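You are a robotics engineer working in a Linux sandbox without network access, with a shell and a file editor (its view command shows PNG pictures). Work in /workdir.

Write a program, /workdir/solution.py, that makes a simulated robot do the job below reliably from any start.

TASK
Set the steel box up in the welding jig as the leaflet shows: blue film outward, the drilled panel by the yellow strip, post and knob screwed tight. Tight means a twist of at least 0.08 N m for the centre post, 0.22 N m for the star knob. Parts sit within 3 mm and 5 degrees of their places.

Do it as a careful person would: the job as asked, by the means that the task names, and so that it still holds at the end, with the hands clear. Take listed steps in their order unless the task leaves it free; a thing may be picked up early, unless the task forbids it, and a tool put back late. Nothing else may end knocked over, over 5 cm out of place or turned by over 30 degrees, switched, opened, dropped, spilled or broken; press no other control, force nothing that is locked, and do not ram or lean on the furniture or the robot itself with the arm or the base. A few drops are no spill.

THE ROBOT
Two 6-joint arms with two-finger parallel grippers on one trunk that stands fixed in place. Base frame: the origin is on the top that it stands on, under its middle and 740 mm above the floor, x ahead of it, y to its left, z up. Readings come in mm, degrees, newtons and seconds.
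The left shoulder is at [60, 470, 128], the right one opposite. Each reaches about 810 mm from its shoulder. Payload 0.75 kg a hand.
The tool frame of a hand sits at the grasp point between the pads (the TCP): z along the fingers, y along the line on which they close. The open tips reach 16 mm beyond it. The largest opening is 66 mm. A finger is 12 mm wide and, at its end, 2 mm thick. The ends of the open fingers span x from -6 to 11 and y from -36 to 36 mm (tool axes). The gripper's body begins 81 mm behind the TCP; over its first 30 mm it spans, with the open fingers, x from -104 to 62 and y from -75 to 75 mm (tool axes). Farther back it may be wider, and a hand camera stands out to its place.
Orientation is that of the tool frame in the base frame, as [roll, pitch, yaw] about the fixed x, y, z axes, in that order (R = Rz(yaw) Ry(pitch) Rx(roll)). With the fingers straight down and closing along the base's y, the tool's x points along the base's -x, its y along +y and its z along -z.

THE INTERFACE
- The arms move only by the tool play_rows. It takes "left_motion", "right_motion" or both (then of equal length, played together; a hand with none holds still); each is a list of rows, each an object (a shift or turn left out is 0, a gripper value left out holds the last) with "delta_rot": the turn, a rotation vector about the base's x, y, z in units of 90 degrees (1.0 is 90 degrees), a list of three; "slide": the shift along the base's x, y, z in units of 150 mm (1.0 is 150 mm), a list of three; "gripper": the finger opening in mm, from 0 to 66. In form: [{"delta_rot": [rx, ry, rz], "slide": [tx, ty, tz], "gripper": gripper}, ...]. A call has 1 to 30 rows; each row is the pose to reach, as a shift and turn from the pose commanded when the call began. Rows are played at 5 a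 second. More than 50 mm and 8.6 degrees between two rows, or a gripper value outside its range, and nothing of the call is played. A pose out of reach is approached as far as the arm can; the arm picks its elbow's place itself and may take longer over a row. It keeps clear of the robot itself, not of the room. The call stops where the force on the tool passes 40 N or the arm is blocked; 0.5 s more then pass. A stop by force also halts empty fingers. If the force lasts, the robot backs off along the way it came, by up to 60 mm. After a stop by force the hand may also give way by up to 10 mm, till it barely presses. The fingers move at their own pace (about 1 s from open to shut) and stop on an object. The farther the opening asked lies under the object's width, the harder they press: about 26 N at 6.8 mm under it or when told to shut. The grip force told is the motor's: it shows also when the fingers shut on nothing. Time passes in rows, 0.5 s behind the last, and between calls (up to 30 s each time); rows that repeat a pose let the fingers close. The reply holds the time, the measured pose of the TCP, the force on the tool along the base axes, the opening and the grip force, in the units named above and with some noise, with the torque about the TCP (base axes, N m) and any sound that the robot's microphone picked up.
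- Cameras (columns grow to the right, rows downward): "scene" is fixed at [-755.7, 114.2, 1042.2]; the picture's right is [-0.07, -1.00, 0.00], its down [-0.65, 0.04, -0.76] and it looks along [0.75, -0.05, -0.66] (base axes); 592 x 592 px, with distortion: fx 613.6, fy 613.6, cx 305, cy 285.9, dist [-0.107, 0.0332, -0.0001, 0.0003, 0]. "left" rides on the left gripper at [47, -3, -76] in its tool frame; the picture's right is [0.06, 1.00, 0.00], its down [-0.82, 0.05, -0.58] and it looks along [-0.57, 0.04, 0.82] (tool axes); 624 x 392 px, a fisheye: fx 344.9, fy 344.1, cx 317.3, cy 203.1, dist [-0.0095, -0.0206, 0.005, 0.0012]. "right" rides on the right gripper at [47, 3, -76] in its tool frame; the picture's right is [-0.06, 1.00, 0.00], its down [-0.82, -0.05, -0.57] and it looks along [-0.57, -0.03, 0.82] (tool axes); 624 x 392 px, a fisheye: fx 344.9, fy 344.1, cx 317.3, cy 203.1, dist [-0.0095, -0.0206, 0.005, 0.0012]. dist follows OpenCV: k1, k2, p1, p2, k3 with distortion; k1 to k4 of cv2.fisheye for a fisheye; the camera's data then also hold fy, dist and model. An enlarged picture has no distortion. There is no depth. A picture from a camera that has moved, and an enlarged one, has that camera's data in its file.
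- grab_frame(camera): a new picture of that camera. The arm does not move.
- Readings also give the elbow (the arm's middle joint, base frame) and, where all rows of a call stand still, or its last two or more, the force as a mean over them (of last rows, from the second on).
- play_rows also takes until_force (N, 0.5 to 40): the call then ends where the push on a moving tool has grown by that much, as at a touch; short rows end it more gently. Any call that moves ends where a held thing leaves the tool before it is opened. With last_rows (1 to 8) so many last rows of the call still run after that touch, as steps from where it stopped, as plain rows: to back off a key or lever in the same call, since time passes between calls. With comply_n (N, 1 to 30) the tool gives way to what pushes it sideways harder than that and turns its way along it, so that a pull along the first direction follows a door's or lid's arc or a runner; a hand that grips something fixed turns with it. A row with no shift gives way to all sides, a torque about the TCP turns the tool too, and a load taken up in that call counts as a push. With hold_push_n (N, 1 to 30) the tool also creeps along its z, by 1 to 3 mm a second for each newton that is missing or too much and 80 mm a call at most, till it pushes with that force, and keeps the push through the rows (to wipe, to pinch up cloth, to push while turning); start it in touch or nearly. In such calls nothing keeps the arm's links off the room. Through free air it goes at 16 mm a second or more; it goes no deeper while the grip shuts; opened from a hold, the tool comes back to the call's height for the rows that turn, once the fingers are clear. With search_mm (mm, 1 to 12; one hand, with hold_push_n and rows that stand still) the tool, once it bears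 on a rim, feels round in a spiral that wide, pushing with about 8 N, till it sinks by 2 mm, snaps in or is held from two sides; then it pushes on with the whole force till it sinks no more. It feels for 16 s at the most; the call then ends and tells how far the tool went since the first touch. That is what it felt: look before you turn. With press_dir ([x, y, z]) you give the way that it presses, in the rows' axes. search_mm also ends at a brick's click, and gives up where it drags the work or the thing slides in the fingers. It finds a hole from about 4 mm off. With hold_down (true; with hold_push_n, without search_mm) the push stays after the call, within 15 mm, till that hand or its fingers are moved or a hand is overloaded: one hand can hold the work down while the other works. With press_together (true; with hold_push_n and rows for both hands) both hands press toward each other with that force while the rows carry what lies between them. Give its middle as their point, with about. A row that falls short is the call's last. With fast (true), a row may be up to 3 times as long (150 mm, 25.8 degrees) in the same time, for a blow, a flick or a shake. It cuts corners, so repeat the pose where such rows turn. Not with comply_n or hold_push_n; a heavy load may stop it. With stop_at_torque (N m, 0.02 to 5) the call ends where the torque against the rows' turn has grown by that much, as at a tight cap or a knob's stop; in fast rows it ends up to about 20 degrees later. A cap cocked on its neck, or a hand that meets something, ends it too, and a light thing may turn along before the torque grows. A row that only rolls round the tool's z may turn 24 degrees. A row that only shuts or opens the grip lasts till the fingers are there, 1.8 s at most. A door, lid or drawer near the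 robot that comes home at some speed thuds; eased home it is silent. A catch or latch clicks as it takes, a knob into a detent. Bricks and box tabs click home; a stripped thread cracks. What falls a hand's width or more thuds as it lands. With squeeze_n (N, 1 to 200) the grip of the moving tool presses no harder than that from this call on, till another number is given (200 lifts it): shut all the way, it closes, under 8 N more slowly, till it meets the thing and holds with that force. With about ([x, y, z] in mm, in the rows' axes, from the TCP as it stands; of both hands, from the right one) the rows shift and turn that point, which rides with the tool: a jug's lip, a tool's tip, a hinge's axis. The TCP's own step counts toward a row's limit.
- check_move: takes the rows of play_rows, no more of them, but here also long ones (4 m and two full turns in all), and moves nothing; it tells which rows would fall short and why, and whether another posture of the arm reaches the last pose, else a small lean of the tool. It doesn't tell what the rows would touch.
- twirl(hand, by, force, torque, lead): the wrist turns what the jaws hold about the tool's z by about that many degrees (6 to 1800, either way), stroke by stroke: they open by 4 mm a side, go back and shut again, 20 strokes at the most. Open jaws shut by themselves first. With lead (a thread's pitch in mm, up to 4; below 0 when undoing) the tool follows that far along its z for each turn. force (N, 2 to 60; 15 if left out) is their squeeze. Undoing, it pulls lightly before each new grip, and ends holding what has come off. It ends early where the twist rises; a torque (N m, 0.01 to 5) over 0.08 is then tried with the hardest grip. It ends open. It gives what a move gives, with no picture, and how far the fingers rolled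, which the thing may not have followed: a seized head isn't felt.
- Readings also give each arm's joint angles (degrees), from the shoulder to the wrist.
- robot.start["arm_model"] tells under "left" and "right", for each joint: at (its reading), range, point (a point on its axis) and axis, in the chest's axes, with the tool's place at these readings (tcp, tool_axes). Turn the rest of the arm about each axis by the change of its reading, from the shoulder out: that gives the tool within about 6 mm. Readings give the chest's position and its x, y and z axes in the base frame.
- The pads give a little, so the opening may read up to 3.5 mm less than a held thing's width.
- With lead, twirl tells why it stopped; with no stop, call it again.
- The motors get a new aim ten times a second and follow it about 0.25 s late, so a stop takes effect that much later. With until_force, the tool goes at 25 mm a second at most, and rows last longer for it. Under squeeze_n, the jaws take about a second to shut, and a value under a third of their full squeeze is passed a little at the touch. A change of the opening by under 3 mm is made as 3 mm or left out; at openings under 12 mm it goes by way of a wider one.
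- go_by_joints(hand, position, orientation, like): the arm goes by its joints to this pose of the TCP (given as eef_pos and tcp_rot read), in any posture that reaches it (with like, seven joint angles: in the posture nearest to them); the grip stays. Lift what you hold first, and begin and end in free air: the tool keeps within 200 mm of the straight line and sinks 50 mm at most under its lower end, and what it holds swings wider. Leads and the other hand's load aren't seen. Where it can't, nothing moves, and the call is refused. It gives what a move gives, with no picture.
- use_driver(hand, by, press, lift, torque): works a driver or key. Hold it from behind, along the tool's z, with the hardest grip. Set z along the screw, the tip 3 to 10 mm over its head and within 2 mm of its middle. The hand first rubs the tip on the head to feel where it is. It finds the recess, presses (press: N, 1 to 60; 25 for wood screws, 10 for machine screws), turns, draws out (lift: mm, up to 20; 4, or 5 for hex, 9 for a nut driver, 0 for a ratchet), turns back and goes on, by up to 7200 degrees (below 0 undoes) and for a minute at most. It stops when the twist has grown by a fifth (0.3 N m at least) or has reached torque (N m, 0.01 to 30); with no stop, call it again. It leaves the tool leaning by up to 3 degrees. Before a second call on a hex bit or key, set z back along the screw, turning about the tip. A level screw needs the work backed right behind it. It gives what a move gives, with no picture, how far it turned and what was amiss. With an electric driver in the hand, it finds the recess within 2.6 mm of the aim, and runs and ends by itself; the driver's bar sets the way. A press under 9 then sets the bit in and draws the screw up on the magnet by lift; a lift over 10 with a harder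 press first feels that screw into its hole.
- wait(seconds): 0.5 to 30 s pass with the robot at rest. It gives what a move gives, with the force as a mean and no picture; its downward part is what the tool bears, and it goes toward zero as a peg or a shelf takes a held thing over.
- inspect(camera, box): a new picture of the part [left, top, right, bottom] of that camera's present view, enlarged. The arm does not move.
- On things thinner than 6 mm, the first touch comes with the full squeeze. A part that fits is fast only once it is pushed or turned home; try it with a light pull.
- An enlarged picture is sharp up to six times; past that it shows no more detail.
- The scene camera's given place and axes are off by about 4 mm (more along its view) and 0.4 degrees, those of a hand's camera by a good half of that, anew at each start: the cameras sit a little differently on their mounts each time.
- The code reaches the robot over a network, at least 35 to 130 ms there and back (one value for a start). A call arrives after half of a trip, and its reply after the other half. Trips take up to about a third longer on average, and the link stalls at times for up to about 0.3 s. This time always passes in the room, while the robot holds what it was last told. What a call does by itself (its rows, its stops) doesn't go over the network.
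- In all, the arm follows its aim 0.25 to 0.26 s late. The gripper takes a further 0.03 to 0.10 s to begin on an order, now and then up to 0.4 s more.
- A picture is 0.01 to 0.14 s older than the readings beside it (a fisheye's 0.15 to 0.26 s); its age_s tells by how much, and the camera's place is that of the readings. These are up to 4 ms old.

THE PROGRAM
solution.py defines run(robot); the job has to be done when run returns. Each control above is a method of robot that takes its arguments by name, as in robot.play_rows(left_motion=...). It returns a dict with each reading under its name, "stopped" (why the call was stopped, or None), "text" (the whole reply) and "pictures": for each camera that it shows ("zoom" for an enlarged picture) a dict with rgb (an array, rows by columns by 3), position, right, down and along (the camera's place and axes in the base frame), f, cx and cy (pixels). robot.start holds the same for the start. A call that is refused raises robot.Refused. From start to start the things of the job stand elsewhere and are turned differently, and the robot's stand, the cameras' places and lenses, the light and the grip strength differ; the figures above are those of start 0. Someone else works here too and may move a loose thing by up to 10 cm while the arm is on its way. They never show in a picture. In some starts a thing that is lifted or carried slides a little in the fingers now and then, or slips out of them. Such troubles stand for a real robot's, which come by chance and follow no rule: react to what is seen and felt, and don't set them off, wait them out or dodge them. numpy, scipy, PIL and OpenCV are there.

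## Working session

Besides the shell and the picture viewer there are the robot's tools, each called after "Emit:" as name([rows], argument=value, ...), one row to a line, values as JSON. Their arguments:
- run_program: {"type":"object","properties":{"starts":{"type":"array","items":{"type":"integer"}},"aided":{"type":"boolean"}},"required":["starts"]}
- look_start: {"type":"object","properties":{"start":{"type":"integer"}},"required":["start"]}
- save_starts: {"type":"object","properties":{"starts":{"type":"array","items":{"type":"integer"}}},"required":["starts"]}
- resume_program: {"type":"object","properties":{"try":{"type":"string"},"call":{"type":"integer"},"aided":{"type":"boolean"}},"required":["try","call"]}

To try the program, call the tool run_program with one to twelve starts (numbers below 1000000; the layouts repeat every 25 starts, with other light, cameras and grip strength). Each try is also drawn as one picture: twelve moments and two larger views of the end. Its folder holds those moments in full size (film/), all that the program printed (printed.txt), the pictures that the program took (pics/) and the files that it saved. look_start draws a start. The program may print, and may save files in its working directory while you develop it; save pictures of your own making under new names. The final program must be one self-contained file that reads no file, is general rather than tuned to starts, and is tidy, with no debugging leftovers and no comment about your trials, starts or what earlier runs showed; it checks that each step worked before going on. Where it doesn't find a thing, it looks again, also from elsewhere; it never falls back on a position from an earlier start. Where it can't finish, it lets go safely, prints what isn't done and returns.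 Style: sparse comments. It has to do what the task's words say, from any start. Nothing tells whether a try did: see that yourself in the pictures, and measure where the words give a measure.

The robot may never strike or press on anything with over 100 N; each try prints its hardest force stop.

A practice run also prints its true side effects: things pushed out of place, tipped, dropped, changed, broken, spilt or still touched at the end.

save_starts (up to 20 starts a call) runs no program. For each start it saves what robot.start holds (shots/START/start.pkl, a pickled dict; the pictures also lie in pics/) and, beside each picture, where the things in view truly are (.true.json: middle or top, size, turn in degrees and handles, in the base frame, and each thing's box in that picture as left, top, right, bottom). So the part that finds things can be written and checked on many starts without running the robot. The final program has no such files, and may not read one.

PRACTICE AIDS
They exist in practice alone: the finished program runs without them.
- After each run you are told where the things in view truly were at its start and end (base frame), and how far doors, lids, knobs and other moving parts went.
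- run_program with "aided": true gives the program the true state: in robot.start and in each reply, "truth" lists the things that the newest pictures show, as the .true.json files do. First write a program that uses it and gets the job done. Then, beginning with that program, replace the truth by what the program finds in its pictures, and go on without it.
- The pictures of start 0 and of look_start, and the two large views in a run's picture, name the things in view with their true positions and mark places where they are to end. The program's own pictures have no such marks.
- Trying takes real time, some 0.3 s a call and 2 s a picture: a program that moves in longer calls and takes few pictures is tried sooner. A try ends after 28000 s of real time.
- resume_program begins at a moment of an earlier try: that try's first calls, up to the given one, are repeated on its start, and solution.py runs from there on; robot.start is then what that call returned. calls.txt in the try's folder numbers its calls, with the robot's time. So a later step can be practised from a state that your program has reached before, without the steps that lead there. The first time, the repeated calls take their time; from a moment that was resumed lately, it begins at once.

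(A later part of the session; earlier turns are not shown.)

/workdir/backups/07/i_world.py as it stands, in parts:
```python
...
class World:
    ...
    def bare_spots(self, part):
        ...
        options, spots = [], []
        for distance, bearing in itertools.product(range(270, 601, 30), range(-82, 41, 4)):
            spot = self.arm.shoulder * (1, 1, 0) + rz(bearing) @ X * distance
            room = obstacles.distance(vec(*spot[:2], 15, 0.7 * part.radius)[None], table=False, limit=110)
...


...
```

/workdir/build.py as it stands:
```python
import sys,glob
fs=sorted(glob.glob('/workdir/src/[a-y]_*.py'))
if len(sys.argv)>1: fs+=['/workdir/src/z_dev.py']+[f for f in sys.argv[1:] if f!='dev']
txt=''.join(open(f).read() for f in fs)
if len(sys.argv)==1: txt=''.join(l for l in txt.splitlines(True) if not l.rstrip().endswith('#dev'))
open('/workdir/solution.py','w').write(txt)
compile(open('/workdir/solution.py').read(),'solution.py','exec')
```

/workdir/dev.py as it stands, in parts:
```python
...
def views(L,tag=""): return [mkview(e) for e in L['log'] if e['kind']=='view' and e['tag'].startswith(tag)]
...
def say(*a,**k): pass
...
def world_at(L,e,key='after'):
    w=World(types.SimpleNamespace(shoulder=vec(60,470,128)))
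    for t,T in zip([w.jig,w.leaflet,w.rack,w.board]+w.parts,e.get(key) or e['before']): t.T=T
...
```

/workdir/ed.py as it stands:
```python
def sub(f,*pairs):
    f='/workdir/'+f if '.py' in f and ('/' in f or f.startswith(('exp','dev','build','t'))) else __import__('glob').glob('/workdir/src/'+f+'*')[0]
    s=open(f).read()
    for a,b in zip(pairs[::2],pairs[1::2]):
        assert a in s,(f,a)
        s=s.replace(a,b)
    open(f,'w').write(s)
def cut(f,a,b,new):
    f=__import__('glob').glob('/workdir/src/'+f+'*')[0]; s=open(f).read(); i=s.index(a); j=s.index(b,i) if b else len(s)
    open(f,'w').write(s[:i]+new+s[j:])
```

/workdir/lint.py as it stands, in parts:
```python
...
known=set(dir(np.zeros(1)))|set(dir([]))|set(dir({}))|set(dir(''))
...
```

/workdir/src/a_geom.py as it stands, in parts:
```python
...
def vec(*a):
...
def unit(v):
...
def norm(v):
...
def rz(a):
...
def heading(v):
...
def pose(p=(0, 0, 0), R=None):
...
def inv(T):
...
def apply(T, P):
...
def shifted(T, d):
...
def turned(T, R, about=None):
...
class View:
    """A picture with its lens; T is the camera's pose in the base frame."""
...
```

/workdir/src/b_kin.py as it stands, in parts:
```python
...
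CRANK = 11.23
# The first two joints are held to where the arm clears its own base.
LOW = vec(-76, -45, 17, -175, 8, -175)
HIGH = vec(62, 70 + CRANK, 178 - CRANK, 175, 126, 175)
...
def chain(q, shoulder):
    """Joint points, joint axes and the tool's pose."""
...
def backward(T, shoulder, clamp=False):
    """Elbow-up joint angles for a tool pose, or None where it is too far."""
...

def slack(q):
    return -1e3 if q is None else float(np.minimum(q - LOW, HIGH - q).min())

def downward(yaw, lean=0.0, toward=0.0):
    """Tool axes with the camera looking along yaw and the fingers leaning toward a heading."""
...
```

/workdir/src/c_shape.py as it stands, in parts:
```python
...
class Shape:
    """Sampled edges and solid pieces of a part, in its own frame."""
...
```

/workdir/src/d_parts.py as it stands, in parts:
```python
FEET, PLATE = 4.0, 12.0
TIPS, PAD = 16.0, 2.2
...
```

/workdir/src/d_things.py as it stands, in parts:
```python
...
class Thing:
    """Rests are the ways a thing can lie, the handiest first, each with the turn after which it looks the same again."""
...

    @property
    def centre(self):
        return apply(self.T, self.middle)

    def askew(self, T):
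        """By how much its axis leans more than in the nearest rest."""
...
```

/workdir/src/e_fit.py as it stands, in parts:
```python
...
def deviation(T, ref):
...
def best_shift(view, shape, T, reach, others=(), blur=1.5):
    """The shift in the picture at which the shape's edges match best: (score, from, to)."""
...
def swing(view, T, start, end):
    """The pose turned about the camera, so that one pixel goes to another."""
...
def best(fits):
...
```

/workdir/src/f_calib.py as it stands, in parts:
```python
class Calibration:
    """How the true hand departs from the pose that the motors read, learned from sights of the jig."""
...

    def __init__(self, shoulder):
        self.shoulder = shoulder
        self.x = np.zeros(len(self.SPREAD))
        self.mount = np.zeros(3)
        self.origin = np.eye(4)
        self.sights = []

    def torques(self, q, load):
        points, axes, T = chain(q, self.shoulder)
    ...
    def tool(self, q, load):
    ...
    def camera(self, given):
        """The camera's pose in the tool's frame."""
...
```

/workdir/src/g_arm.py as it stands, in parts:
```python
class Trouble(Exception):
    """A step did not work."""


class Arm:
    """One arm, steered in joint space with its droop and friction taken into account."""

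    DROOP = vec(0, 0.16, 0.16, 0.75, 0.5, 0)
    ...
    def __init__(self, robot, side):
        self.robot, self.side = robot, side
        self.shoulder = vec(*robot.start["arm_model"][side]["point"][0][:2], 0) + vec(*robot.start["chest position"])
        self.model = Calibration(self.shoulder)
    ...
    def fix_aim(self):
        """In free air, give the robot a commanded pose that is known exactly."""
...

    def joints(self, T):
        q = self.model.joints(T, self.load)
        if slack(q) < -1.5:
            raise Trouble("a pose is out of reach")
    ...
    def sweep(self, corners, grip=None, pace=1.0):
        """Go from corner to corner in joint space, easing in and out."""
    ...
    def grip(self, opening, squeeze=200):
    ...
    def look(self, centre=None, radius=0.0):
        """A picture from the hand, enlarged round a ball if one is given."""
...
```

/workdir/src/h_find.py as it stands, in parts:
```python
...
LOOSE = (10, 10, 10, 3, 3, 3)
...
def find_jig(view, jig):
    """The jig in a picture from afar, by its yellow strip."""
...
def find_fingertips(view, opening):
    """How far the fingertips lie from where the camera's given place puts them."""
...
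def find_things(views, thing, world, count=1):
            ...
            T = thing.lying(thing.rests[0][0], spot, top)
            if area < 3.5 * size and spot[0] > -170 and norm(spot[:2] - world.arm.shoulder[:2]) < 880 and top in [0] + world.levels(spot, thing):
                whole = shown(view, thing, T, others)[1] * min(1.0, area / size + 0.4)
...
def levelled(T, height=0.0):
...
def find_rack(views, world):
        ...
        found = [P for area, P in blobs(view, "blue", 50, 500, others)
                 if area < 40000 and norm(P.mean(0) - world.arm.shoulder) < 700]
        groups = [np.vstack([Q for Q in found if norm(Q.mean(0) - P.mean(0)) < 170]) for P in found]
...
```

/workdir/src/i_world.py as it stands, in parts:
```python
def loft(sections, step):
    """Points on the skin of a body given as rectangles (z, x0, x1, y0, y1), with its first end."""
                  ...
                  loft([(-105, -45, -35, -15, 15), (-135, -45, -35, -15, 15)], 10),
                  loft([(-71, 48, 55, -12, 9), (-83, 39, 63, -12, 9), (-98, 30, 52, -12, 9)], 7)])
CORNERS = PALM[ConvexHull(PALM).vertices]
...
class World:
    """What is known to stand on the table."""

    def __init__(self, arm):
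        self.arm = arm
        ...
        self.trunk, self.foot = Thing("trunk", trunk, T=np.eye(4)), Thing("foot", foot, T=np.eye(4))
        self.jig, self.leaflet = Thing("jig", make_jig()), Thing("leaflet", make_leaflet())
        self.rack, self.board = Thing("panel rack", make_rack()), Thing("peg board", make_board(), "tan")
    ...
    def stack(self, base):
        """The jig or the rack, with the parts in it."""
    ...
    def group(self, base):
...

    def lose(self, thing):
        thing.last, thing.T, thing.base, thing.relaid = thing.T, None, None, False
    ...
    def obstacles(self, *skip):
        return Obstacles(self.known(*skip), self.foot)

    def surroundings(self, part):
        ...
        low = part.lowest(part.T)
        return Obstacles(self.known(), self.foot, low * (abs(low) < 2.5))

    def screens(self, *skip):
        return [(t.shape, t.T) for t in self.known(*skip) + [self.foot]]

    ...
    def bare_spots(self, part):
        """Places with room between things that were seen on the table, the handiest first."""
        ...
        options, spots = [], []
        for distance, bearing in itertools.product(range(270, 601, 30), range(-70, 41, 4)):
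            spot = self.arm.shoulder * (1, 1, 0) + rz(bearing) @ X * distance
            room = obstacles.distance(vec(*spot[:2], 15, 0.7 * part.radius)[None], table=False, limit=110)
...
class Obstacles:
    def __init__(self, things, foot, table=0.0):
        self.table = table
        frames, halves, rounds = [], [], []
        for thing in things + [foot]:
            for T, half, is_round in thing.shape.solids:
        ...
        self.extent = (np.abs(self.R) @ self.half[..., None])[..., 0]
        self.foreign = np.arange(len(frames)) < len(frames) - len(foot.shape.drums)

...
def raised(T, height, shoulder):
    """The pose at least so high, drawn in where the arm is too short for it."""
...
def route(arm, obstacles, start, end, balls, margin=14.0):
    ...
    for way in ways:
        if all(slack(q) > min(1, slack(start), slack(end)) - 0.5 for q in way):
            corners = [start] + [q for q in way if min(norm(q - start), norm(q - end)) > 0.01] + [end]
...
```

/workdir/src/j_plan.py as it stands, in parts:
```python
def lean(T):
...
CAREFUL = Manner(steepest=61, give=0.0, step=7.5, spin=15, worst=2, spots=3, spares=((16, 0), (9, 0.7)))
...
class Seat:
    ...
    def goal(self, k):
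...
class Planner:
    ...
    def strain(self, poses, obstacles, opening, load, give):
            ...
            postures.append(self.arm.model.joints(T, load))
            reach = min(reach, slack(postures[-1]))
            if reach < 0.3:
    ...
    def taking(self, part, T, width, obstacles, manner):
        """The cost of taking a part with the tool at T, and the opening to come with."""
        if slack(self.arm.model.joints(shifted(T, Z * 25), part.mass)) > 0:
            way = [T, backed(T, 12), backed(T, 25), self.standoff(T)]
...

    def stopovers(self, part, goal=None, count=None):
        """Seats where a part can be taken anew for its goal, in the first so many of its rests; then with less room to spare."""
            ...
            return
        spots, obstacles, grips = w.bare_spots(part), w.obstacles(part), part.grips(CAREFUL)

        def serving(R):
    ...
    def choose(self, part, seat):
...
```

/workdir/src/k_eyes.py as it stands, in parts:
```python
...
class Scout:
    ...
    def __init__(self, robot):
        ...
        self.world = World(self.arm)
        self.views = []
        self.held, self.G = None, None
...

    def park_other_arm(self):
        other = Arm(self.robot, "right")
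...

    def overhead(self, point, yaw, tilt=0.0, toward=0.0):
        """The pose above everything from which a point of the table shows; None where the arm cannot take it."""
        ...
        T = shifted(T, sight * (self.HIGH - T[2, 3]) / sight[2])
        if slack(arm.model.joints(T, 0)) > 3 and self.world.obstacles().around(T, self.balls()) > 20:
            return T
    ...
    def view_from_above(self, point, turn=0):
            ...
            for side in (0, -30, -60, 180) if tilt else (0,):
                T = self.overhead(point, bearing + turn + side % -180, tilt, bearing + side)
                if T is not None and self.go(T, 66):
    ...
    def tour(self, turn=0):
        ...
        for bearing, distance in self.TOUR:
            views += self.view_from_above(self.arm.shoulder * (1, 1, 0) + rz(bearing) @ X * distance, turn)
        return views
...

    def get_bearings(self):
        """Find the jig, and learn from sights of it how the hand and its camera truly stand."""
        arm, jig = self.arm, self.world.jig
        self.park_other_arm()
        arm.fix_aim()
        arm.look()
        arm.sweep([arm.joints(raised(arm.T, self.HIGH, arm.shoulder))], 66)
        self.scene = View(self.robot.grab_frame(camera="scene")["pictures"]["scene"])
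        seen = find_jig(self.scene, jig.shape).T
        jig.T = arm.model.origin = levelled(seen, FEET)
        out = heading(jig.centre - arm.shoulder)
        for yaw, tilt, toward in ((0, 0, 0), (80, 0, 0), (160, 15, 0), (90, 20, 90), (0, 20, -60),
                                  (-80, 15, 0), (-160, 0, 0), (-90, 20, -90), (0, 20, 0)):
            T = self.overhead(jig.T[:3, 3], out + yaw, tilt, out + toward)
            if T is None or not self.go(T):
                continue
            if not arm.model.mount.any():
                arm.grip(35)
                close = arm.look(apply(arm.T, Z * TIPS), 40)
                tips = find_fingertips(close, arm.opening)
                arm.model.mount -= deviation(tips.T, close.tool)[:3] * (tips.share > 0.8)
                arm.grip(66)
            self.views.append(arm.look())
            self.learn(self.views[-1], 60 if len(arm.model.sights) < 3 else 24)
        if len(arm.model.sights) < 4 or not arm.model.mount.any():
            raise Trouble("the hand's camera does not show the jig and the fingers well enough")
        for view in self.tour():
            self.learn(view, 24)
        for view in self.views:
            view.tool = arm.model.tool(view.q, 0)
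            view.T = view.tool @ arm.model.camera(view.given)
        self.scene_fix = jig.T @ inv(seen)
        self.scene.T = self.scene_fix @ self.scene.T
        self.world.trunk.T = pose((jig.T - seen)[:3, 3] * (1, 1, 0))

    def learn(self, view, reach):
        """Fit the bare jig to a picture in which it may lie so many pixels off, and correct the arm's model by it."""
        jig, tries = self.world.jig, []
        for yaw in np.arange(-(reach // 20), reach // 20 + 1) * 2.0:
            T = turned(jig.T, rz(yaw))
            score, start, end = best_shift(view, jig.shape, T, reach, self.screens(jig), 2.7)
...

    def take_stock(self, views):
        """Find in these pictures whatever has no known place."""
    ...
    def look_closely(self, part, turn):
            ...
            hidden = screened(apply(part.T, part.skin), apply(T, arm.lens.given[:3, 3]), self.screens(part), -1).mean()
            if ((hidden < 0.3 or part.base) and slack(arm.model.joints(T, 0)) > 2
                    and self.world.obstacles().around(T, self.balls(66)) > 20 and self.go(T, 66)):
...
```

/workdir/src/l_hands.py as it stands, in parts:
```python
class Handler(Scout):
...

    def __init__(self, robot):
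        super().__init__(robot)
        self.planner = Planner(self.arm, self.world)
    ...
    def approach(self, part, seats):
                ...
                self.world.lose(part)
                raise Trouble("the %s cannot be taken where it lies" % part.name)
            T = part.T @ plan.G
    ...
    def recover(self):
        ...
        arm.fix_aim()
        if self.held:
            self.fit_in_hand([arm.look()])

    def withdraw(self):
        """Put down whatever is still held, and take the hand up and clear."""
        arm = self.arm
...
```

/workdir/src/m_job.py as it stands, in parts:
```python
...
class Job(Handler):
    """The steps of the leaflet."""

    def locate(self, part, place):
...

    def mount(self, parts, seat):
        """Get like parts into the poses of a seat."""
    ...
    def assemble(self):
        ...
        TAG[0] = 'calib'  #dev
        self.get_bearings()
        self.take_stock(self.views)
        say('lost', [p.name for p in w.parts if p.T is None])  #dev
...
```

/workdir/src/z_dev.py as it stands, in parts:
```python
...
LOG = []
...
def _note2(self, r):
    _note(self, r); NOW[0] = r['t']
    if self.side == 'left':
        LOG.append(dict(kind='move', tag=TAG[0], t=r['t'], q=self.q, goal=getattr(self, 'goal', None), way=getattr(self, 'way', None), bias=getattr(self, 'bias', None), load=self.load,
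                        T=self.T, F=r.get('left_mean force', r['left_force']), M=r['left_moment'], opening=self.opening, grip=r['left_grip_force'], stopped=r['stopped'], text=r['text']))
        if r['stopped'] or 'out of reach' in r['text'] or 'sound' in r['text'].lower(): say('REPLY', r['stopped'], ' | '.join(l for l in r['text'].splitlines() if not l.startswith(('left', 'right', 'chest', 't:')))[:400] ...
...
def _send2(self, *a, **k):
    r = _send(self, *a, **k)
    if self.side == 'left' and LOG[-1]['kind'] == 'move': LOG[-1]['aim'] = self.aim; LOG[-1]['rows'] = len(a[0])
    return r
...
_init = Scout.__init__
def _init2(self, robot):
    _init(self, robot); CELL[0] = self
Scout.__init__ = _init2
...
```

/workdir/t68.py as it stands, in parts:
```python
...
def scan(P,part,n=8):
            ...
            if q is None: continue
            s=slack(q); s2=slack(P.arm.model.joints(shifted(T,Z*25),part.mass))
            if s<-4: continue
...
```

```bash
cd /workdir; python3 - <<'E'
from ed import *
import re
cut('b_kin','''def slack(q):''','''def downward(''','')
sub('b_kin','''# The first two joints are held to where the arm clears its own base.''','''# The first two joints are held to where the left arm clears its own base.''')
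sub('g_arm','''    """A step did not work."""
''','''    """A step did not work."""


class OutOfReach(Trouble):
    """A part lies where the arm cannot take it."""
''')
sub('g_arm','''        self.robot, self.side = robot, side
''','''        self.robot, self.side, self.mirror = robot, side, 1 if side == "left" else -1
''')
sub('g_arm','''    def joints(self, T):
        q = self.model.joints(T, self.load)
        if slack(q) < -1.5:''','''    def slack(self, q):
        """By how many degrees a posture keeps within the joints' limits."""
        if q is None:
            return -1e3
        q = q * (self.mirror, 1, 1, 1, 1, 1)
        return float(np.minimum(q - LOW, HIGH - q).min())

    def joints(self, T):
        q = self.model.joints(T, self.load)
        if self.slack(q) < -1.5:''')
sub('h_find','world.arm.shoulder[:2]) < 880','world.shoulder[:2]) < 880')
sub('h_find','world.arm.shoulder) < 700','world.shoulder) < 700')
cut('i_world','''    def __init__(self, arm):''','''        self.jig, self.leaflet =''','''    def __init__(self, shoulder):
        self.shoulder = shoulder
        trunk, feet, (x, y) = Shape(), Shape(), shoulder[:2]
        trunk.drums += [(0, 0, 50, 0, 110), (0, 0, 28, 0, 1100)]
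        feet.drums += [(x, side * y, r, 0, height) for side in (1, -1) for r, height in ((105, 25), (62, 150))]
        self.trunk, self.feet = Thing("trunk", trunk, T=np.eye(4)), Thing("feet", feet, T=np.eye(4))
''')
sub('i_world','''Obstacles(self.known(*skip), self.foot)''','''Obstacles(self.known(*skip), self.feet)''')
sub('i_world','''Obstacles(self.known(), self.foot, low''','''Obstacles(self.known(), self.feet, low''')
sub('i_world','''self.known(*skip) + [self.foot]]''','''self.known(*skip) + [self.feet]]''')
sub('i_world','''    def __init__(self, things, foot, table=0.0):''','''    def __init__(self, things, feet, table=0.0):''')
sub('i_world','''in things + [foot]:''','''in things + [feet]:''')
sub('i_world','''len(foot.shape.drums)''','''len(feet.shape.drums)''')
sub('i_world','''    def lose(self, thing):''','''    def rebase(self, T):
        """Change over to the frame in which the jig has this pose; each arm reckons in one of its own."""
        D = T @ inv(self.jig.T)
        for thing in [self.trunk, self.jig, self.leaflet, self.rack, self.board] + self.parts:
            thing.T, thing.last = (None if U is None else D @ U for U in (thing.T, thing.last))

    def lose(self, thing):''')
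sub('i_world','''itertools.product(range(270, 601, 30), range(-70, 41, 4)):
            spot = self.arm.shoulder * (1, 1, 0)''','''itertools.product(range(270, 601, 30), range(-82, 41, 4)):
            spot = self.shoulder * (1, 1, 0)''')
sub('i_world','''slack(q) > min(1, slack(start), slack(end)) - 0.5''','''arm.slack(q) > min(1, arm.slack(start), arm.slack(end)) - 0.5''')
sub('i_world','''loft([(-71, 48, 55, -12, 9), (-83, 39, 63, -12, 9), (-98, 30, 52, -12, 9)], 7)''','''loft([(-71, 48, 55, -12, 12), (-83, 39, 63, -12, 12), (-98, 30, 52, -12, 12)], 8)''')
sub('j_plan','''min(reach, slack(postures[-1]))''','''min(reach, self.arm.slack(postures[-1]))''')
sub('j_plan','''        if slack(self.arm.model''','''        if self.arm.slack(self.arm.model''')
sub('j_plan','''    def stopovers(self, part, goal=None, count=None):''','''    def stopovers(self, part, goal=None, count=None, bringer=None):''')
sub('j_plan','''        spots, obstacles, grips = w.bare_spots(part), w.obstacles(part), part.grips(CAREFUL)
''','''        spots = [spot for spot in w.bare_spots(part) if norm(spot - (bringer or self.arm).shoulder) < 660]
        obstacles, grips = w.obstacles(part), part.grips(CAREFUL)
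''')
sub('k_eyes','''        if slack(arm.model.joints(T, 0)) > 3''','''        if arm.slack(arm.model.joints(T, 0)) > 3''')
sub('k_eyes','''and slack(arm.model.joints(T, 0)) > 2''','''and arm.slack(arm.model.joints(T, 0)) > 2''')
cut('k_eyes','''    def __init__(self, robot):''','''        self.views = []''','''    def __init__(self, robot, side, world=None):
        self.robot = robot
        self.arm = Arm(robot, side)
        self.world = world or World(self.arm.shoulder)
''')
cut('k_eyes','''    def park_other_arm(self):''','''    def overhead(''','''    def stand_aside(self):
        """Take the hand up and turn the arm to point straight ahead, out of the other one's way."""
        arm = self.arm
        if abs(arm.q[0]) > 20:
            w = (arm.read[:3, 3] - arm.shoulder) * (1, 1, 0)
            q = backward(shifted(arm.read, unit(w) * min(0, 380 - norm(w)) + Z * (330 - arm.read[2, 3])), arm.shoulder)
            arm.sweep([q, q * (0, 1, 1, 1, 1, 0)])

    def park(self):
        if not self.go(pose(self.arm.shoulder * (1, 1, 0) + (330, 0, self.HIGH), downward(0))):
            self.stand_aside()

''')
sub('k_eyes','''                T = self.overhead(point, bearing + turn + side % -180, tilt, bearing + side)''','''                T = self.overhead(point, bearing + turn + side % -180 * self.arm.mirror, tilt, bearing + side * self.arm.mirror)''')
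sub('k_eyes','''rz(bearing) @ X * distance, turn)''','''rz(bearing * self.arm.mirror) @ X * distance, turn)''')
cut('k_eyes','''    def get_bearings(self):''','''    def take_stock(''','''    def get_bearings(self):
        """Find the jig, calibrate the hand by it, and take pictures of the whole table."""
        arm, jig = self.arm, self.world.jig
        arm.fix_aim()
        arm.sweep([arm.joints(raised(arm.T, self.HIGH, arm.shoulder))], 66)
        self.scene = View(self.robot.grab_frame(camera="scene")["pictures"]["scene"])
        seen = find_jig(self.scene, jig.shape).T
        jig.T = levelled(seen, FEET)
        self.calibrate()
        for view in self.tour():
            self.learn(view, 24)
        for view in self.views:
            view.tool = arm.model.tool(view.q, 0)
            view.T = view.tool @ arm.model.camera(view.given)
        self.scene_fix = jig.T @ inv(seen)
        self.scene.T = self.scene_fix @ self.scene.T

    def calibrate(self):
        """Learn from sights of the jig and of the fingertips how the hand and its camera truly stand."""
        arm, jig = self.arm, self.world.jig
        arm.fix_aim()
        arm.look()
        arm.model.origin = jig.T
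        out = heading(jig.centre - arm.shoulder)
        for yaw, tilt, toward in ((0, 0, 0), (80, 0, 0), (160, 15, 0), (90, 20, 90), (0, 20, -60),
                                  (-80, 15, 0), (-160, 0, 0), (-90, 20, -90), (0, 20, 0)):
            tilts = [rz(toward) @ X * tilt + X * more for more in (0, 10, 20, 30, 40, 50)]
            poses = (self.overhead(jig.T[:3, 3], out + yaw, norm(t), out + heading(t)) for t in tilts)
            if not any(T is not None and self.go(T, 66) for T in poses):
                continue
            if not arm.model.mount.any():
                arm.grip(35)
                close = arm.look(apply(arm.T, Z * TIPS), 40)
                tips = find_fingertips(close, arm.opening)
                arm.model.mount -= deviation(tips.T, close.tool)[:3] * (tips.share > 0.8)
                arm.grip(66)
            self.views.append(arm.look())
            self.learn(self.views[-1], 70 if len(arm.model.sights) < 3 else 24)
        if not arm.model.ready:
            raise Trouble("the hand's camera does not show the jig and the fingers well enough")

    def learn(self, view, reach):
        """Fit the jig to a picture in which it may lie so many pixels off, and correct the arm's model by it."""
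        w, jig, tries = self.world, self.world.jig, []
        for yaw in np.arange(-(reach // 20), reach // 20 + 1) * 2.0:
            T = turned(jig.T, rz(yaw))
            score, start, end = best_shift(view, w.group(jig), T, reach, self.screens(*w.stack(jig)), 2.7)
            tries.append((score, swing(view, T, start, end)))
        fit = best(self.fit_stack(view, jig, T, LOOSE, (6, 6, 4, 3, 2)) for _, T in sorted(tries, key=lambda t: -t[0])[:2])
        say('learn', round(fit.share, 2), fit.count)  #dev
        if fit.share > 0.66 and fit.count > 150:
            self.arm.model.learn(view.q, 0, view, fit)
            w.rebase(self.arm.model.jig())

''')
sub('f_calib','''    def torques(self, q, load):''','''    @property
    def ready(self):
        return len(self.sights) > 3 and self.mount.any()

    def torques(self, q, load):''')
sub('l_hands','''    def __init__(self, robot):
        super().__init__(robot)''','''    def __init__(self, robot, side, world=None):
        super().__init__(robot, side, world)''')
sub('l_hands','''raise Trouble("the %s cannot be taken where it lies"''','''raise OutOfReach("the %s cannot be taken where it lies"''')
sub('m_job','''    """The steps of the leaflet."""
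''','''    """The steps of the leaflet, done by the left arm."""

    def __init__(self, robot):
        super().__init__(robot, "left")
        self.helper = Handler(robot, "right", self.world)
        CELL[0] = self  #dev
''')
sub('m_job','''    def mount(self, parts, seat):''','''    def fetch(self, part, seat):
        """Have the right arm bring a part into the left one's reach."""
        w, helper, own = self.world, self.helper, self.world.jig.T
        stopovers = functools.partial(self.planner.stopovers, part, seat, bringer=helper.arm)
        self.park()
        CELL[0] = helper  #dev
        try:
            if not helper.arm.model.ready:
                helper.calibrate()
            w.rebase(helper.arm.model.jig())
            helper.take(part, stopovers)
            helper.insert(*helper.destination(itertools.chain([helper.bound_for], stopovers())))
            helper.release()
        except Trouble as mishap:
            say('TROUBLE helper', mishap, loud=True)  #dev
            helper.recover()
        helper.withdraw()
        helper.park()
        CELL[0] = self  #dev
        w.rebase(own)
        if part.T is not None:
            w.lose(part)

    def mount(self, parts, seat):''')
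sub('m_job','''                if self.held:
                    continue
''','''                if self.held:
                    continue
                if isinstance(mishap, OutOfReach) and norm(part.last[:3, 3] - self.helper.arm.shoulder) < 560:
                    self.fetch(part, seat)
''')
sub('m_job','''        self.get_bearings()
''','''        self.helper.stand_aside()
        self.get_bearings()
''')
sub('z_dev','''    if self.side == 'left':
        LOG.append(dict(kind='move', tag''','''    if True:
        LOG.append(dict(kind='move', side=self.side, tag''')
sub('z_dev',"""F=r.get('left_mean force', r['left_force']), M=r['left_moment'], opening=self.opening, grip=r['left_grip_force']""","""F=r[self.side+'_force'], M=r[self.side+'_moment'], opening=self.opening, grip=r[self.side+'_grip_force']""")
sub('z_dev',"if self.side == 'left' and LOG[-1]","if LOG[-1]")
sub('z_dev','''def _init2(self, robot):
    _init(self, robot)''','''def _init2(self, *a):
    _init(self, *a)''')
E
sed -i 's/w=World(types.SimpleNamespace(shoulder=vec(60,470,128)))/w=World(vec(60,470,128))/' dev.py
python3 - <<'E'
s=open('/workdir/t38.py').read()
s=s.replace("a=types.SimpleNamespace(shoulder=vec(60,470,128),load=0);","a=Arm.__new__(Arm); a.shoulder=vec(60,470,128); a.load=0; a.mirror=1;").replace("w=World(a)","w=World(a.shoulder)")
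open('/workdir/t38.py','w').write(s)
s=open('/workdir/t68.py').read().replace("s=slack(q); s2=slack(","s=P.arm.slack(q); s2=P.arm.slack(")
open('/workdir/t68.py','w').write(s)
E
cat > t69.py <<'E'
from t53 import *
for run in ('038_start49','037_start56','034_start28'):
    w,P,jig=stage(run,'cover')
    if w.cover.T is None: w.cover.T=pose((75,-241,-0.8),rz(93))
    r=Arm.__new__(Arm); r.shoulder=vec(60,-470,128); r.load=0; r.mirror=-1; r.model=Calibration(r.shoulder); R=Planner(r,w)
    seat=Seat(jig,spun(PLATE+67,180),(42,8)); t=time.time()
    for s in P.stopovers(w.cover,seat,bringer=r):
        c=R.choose(w.cover,s); print(run,len(s.poses),c and (round(c.cost,1),round(lean(w.cover.T@c.G)),r.model.joints(w.cover.T@c.G,0).round(),s.goal(R.placing(w.cover,c.grip.G,24,s,w.obstacles(w.cover))[1])[:3,3]),round(time.time()-t,1))
E
python3 t69.py; python3 build.py && python3 lint.py
```

```text
038_start49 24 (np.float64(3.1), 23, array([ 67.,   9., 128.,  24.,  56.,  48.]), array([ 143.5 , -124.16,    0.  ])) 13.5
038_start49 24 (np.float64(3.1), 23, array([ 67.,   9., 128.,  24.,  56.,  48.]), array([ 143.5 , -124.16,    0.  ])) 29.3
037_start56 24 (np.float64(2.7), 15, array([ 65.,   9., 125.,  21.,  47.,  79.]), array([ 143.5 , -124.16,    0.  ])) 23.2
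037_start56 24 (np.float64(2.7), 15, array([ 65.,   9., 125.,  21.,  47.,  79.]), array([ 143.5 , -124.16,    0.  ])) 62.1
034_start28 50 (np.float64(4.4), 38, array([ 71.,  21., 119.,  45.,  58.,  49.]), array([178.51, -87.54,   0.  ])) 7.3
034_start28 50 (np.float64(4.4), 35, array([ 72.,  20., 119.,  43.,  56.,  52.]), array([178.51, -87.54,   0.  ])) 18.3
undefined names set()
unknown attributes {'wait', 'Refused', 'go_by_joints', 'play_rows', 'grab_frame', 'check_move', '_replace', 'inspect'}
unused {'wrap'}
```

```bash
cd /workdir; ls; wc -l src/*
```

```text
backups
build.py
calfit.py
dev.py
e1.py
e2.py
ed.py
exp1.py
exp2.py
exp3.py
exp4.py
exp5.py
exp6.py
exp7.py
exp_lib.py
explore_lib.py
hv.py
jigfit.py
jigobs2.pkl
lint.py
mont.py
mv.py
pics
runs
shots
sights.pkl
solution.py
src
start0
sv.py
t1.py
t10.py
t11.py
t12.py
t13.py
t14.py
t15.py
t16.py
t17.py
t18.py
t19.py
t2.py
t20.py
t21.py
t22.py
t23.py
t24.py
t25.py
t26.py
t27.py
t28.py
t29.py
t3.py
t30.py
t31.py
t32.py
t33.py
t34.py
t35.py
t36.py
t37.py
t38.py
t39.py
t4.py
t40.py
t41.py
t42.py
t43.py
t44.py
t45.py
t46.py
t47.py
t48.py
t49.py
t5.py
t50.py
t51.py
t52.py
t53.py
t54.py
t55.py
t56.py
t57.py
t58.py
t59.py
t6.py
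t60.py
t61.py
t62.py
t63.py
t64.py
t65.py
t66.py
t67.py
t68.py
t69.py
t7.py
t8.py
t9.py
tab.py
   195 src/a_geom.py
    41 src/b_kin.py
   124 src/c_shape.py
   138 src/d_parts.py
   110 src/d_things.py
   169 src/e_fit.py
    89 src/f_calib.py
   242 src/g_arm.py
   302 src/h_find.py
   207 src/i_world.py
   170 src/j_plan.py
   289 src/k_eyes.py
   216 src/l_hands.py
   233 src/m_job.py
    77 src/z_dev.py
  2602 total
```

```bash
cd /workdir; cp -r src backups/10; python3 build.py && python3 lint.py && python3 build.py dev; cat src/m_job.py
```

```text
undefined names set()
unknown attributes {'check_move', 'play_rows', '_replace', 'inspect', 'wait', 'go_by_joints', 'grab_frame', 'Refused'}
unused {'wrap'}


def spun(height, step=15):
    return [pose(Z * height, rz(a)) for a in range(0, 360, step)]


def block_pose(side):
    """Side 0 faces away from the yellow strip, side 2 lies along it."""
    R = rz(90 * side)
    return pose(R @ vec(0, PINS[1 - side % 2] - 9.55, PLATE), R)


def panel_pose(side):
    return block_pose(side) @ pose((0, -11.5, 5))


Thread = collections.namedtuple("Thread", "level turns torque hold width")


class Job(Handler):
    """The steps of the leaflet, done by the left arm."""

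    def __init__(self, robot):
        super().__init__(robot, "left")
        self.helper = Handler(robot, "right", self.world)
        CELL[0] = self  #dev

    def locate(self, part, place):
        """Look at a part that should sit at a place in the jig; its pose in the jig, or None if it does not show."""
        w = self.world
        for turn in (None, 60, -60):
            for view in [self.arm.look()] if turn is None else self.view_from_above(apply(w.jig.T, place[:3, 3]), turn):
                part.T, part.base = w.jig.T @ place, None
                self.anchor(view, w.jig)
                views = [view] + (self.from_afar() if part.radius > 60 else [])
                T, others = w.jig.T @ place, self.screens(part)
                if part is w.knob:
                    T = max(search(view, part.shape, T, 0.5, range(0, 60, 5), others), key=lambda f: f[0], default=(0, T))[1]

                def fitted(rise, sigma):
                    start = shifted(T, Z * rise)
                    return refine(views, part.shape, start, sigma, (6, 4, 3, 2), others, pose(apply(start, part.middle)))

                fit = fitted(0, (0.4, 0.4, 0.3, 0.2, 0.2, 5 if part is w.knob else 0.4))
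                loose = best(fitted(rise, (1.5, 1.5, 3, 1.5, 1.5, 3)) for rise in (0, 4, -3))
                say('check', part.name, fit.share, fit.count, deviation(fit.T, T), 'loose', loose.share, loose.count, deviation(loose.T, T))  #dev
                fit = loose if loose.score > fit.score + 0.15 * loose.count else fit
                # A block the wrong way round still matches along its slot.
                if fit.share > (0.78 if part in w.blocks else 0.6) and fit.count > 25:
                    part.T = fit.T
                    return inv(w.jig.T) @ fit.T
        w.lose(part)
        return None

    def seated(self, part, seat):
        """The pose of a seat in which a part is seen to have come to rest, or None."""
        jig = self.world.jig
        if part.T is None and part.last is None:
            return None
        near = inv(jig.T) @ (part.last if part.T is None else part.T)
        place = min(seat.poses, key=lambda P: sum(gap(P, near)))
        if norm((place - near)[:2, 3]) > 12:
            return None
        T = self.locate(part, place)
        # One picture tells the height of a slender part poorly.
        panel = part in self.world.panels
        weights = vec(1, 1, 0.5 if panel or part.period < 180 else 1)
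        if T is None or norm(apply(T - place, part.middle) * weights) > 2.8 or angle(T[:3, 2], Z) > (2.2 if panel else 4):
            say('TROUBLE not in place', part.name, loud=True)  #dev
            return None
        part.T, part.base = jig.T @ levelled(T, place[2, 3]), jig
        return place

    def convey(self, part, seat):
        """Bring a part to its seat or, if it cannot get there as it lies, to a place where it can be taken anew."""
        stopovers = functools.partial(self.planner.stopovers, part, seat)
        if not self.held:
            self.misses = 0
            self.take(part, lambda: itertools.chain([seat], stopovers(part.rest + (not part.relaid))))
        first = [s for s in (seat, self.bound_for) if self.misses < 3]
        target, k = self.destination(itertools.chain(first, stopovers()))
        self.insert(target, k)
        self.release()
        part.base, part.relaid = None if target is seat else target.base, target is not seat

    def fetch(self, part, seat):
        """Have the right arm bring a part into the left one's reach."""
        w, helper, own = self.world, self.helper, self.world.jig.T
        stopovers = functools.partial(self.planner.stopovers, part, seat, bringer=helper.arm)
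        self.park()
        CELL[0] = helper  #dev
        try:
            if not helper.arm.model.ready:
                helper.calibrate()
            w.rebase(helper.arm.model.jig())
            helper.take(part, stopovers)
            helper.insert(*helper.destination(itertools.chain([helper.bound_for], stopovers())))
            helper.release()
        except Trouble as mishap:
            say('TROUBLE helper', mishap, loud=True)  #dev
            helper.recover()
        helper.withdraw()
        helper.park()
        CELL[0] = self  #dev
        w.rebase(own)
        if part.T is not None:
            w.lose(part)

    def mount(self, parts, seat):
        """Get like parts into the poses of a seat."""
        waiting = list(parts)
        self.planner.shunned = []
        TAG[0] = parts[0].name  #dev
        for _ in range(9 + 3 * len(parts)):
            part = waiting[0]
            try:
                self.convey(part, seat)
            except Trouble as mishap:
                say('TROUBLE', mishap, loud=True)  #dev
                self.misses += 1
                if not self.held:
                    waiting.append(waiting.pop(0))
                self.recover()
                if self.held:
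                    continue
                if isinstance(mishap, OutOfReach) and norm(part.last[:3, 3] - self.helper.arm.shoulder) < 560:
                    self.fetch(part, seat)
            place = self.seated(part, seat)
            if place is not None:
                say('MOUNTED', part.name)  #dev
                waiting.remove(part)
                if not waiting:
                    return
                seat.poses = [P for P in seat.poses if P is not place]
            elif part.T is None and part.last is not None:
                self.take_stock(self.views_round(part.last[:3, 3]))
        raise Trouble("the %s cannot be brought to its place" % waiting[0].name)

    def wrench(self, most):
        """Turn on in small steps till the wrist bears the most torque, or for as far as the fingers may slip."""
        arm, twists, end = self.arm, [0.0, 0.0], self.arm.rolled + 41
        while arm.rolled < end and len(twists) < 14 and np.mean(twists[-2:]) < most:
            arm.roll(arm.rolled + (3 if max(twists) > 0.29 else 6))
            twists.append(arm.mean_twist(2))
            say('wrench', arm.q[5], twists[-1], arm.opening, truth(self, self.TT))  #dev
        return float(max(np.mean(twists[-2:]), np.mean(twists[-5:])))

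    def screw(self, part, thread):
        """Turn a part down its thread; the twist that the wrist bore at the end."""
        arm, jig = self.arm, self.world.jig
        axis = vec(*-arm.model.x[24:26], 0)
        TAG[0] = 'screw'; self.TT = part  #dev

        def over(rise, roll):
            T = pose(apply(jig.T, Z * (thread.level + thread.hold + rise)), downward(0))
            return T @ pose(R=rz(roll - arm.joints(T)[5])) @ pose(-axis)

        # The fingers meet the knob between its lobes.
        roll = -168 + (heading(over(0, -168)[:3, 1]) - heading(part.T[:3, 1])) % 60
        if not self.go(over(50, roll), thread.width + 24, [over(0, roll)]):
            raise Trouble("there is no way to the %s" % part.name)
        arm.settle(over(25, roll), axis, (0.8, 0.8, 1.5, 1, 1, 2))
        left, twist = 360 * thread.turns, 0.0
        for _ in range(2 * round(thread.turns) + 3):
            arm.settle(over(0, roll), axis, (0.45, 0.45, 1, 0.6, 0.6, 3))
            if arm.grip(0) < thread.width / 2:
                raise Trouble("the %s is not on its thread" % part.name)
            free = left < 5 or arm.roll(min(125, roll + left), stop_at_torque=0.06 + thread.torque / 2)
            say('rolled', free, arm.q[5], arm.twist, arm.opening, arm.miss(over(0, arm.q[5]), axis), truth(self, part))  #dev
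            if not free or roll + left <= 125:
                twist = self.wrench(thread.torque + 0.14)
            left -= arm.q[5] - roll
            arm.grip(thread.width + 14)
            say('opened', left, twist, truth(self, part))  #dev
            if twist > thread.torque + 0.14 or left < 0 and twist > 1.5 * thread.torque:
                break
            roll = -168 + (arm.q[5] + 168) % 60
            arm.roll(roll)
        arm.line(over(50, arm.q[5]), 9)
        arm.fix_aim()
        return twist

    def fasten(self, part, seat, thread):
        """Set a part on its thread and screw it tight."""
        jig, twist = self.world.jig, 0.0
        self.mount([part], seat)
        for _ in range(3):
            try:
                twist = self.screw(part, thread)
            except Trouble as mishap:
                say('TROUBLE', mishap, loud=True)  #dev
                self.recover()
            T = self.locate(part, pose(Z * thread.level))
            if T is None:
                self.mount([part], seat)
                continue
            part.T, part.base = jig.T @ levelled(T, thread.level), jig
            if T[2, 3] < thread.level + 2.5 and twist > thread.torque + 0.02:
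                say('TIGHT', part.name, twist, loud=True)  #dev
                return
        raise Trouble("the %s cannot be screwed tight" % part.name)

    def assemble(self):
        w = self.world
        jig = w.jig
        TAG[0] = 'calib'  #dev
        self.helper.stand_aside()
        self.get_bearings()
        self.take_stock(self.views)
        say('lost', [p.name for p in w.parts if p.T is None])  #dev
        self.fasten(w.post, Seat(jig, spun(PLATE + 4), (7,)), Thread(PLATE, turns=3, torque=0.08, hold=60, width=16))
        self.mount([w.ring], Seat(jig, spun(PLATE), (117, 72)))
        blocks = sorted(w.blocks, key=lambda b: 999 if b.T is None else heading(b.centre - self.arm.shoulder))
        self.mount(blocks, Seat(jig, [block_pose(side) for side in range(4)], (16,)))
        self.mount([w.drilled], Seat(jig, [panel_pose(2)], (23,)))
        self.mount([w.plain], Seat(jig, [panel_pose(0)], (23,)))
        self.mount(w.short, Seat(jig, [panel_pose(1), panel_pose(3)], (23,), hover=92, bulge=3.5))
        self.mount([w.cover], Seat(jig, spun(PLATE + 67, 180), (42, 8)))
        self.mount([w.washer], Seat(jig, spun(PLATE + 97), (20,)))
        self.fasten(w.knob, Seat(jig, spun(PLATE + 114), (4,), steepest=3),
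                    Thread(PLATE + 107, turns=6.25, torque=0.22, hold=29, width=40))


def run(robot):
    job = Job(robot)
    try:
        job.assemble()
        say('DONE', loud=True)  #dev
    except Trouble as trouble:
        print("Not finished:", trouble)
    except Exception: traceback.print_exc(file=sys.stdout)  #dev
    job.withdraw()
    dump()  #dev
```

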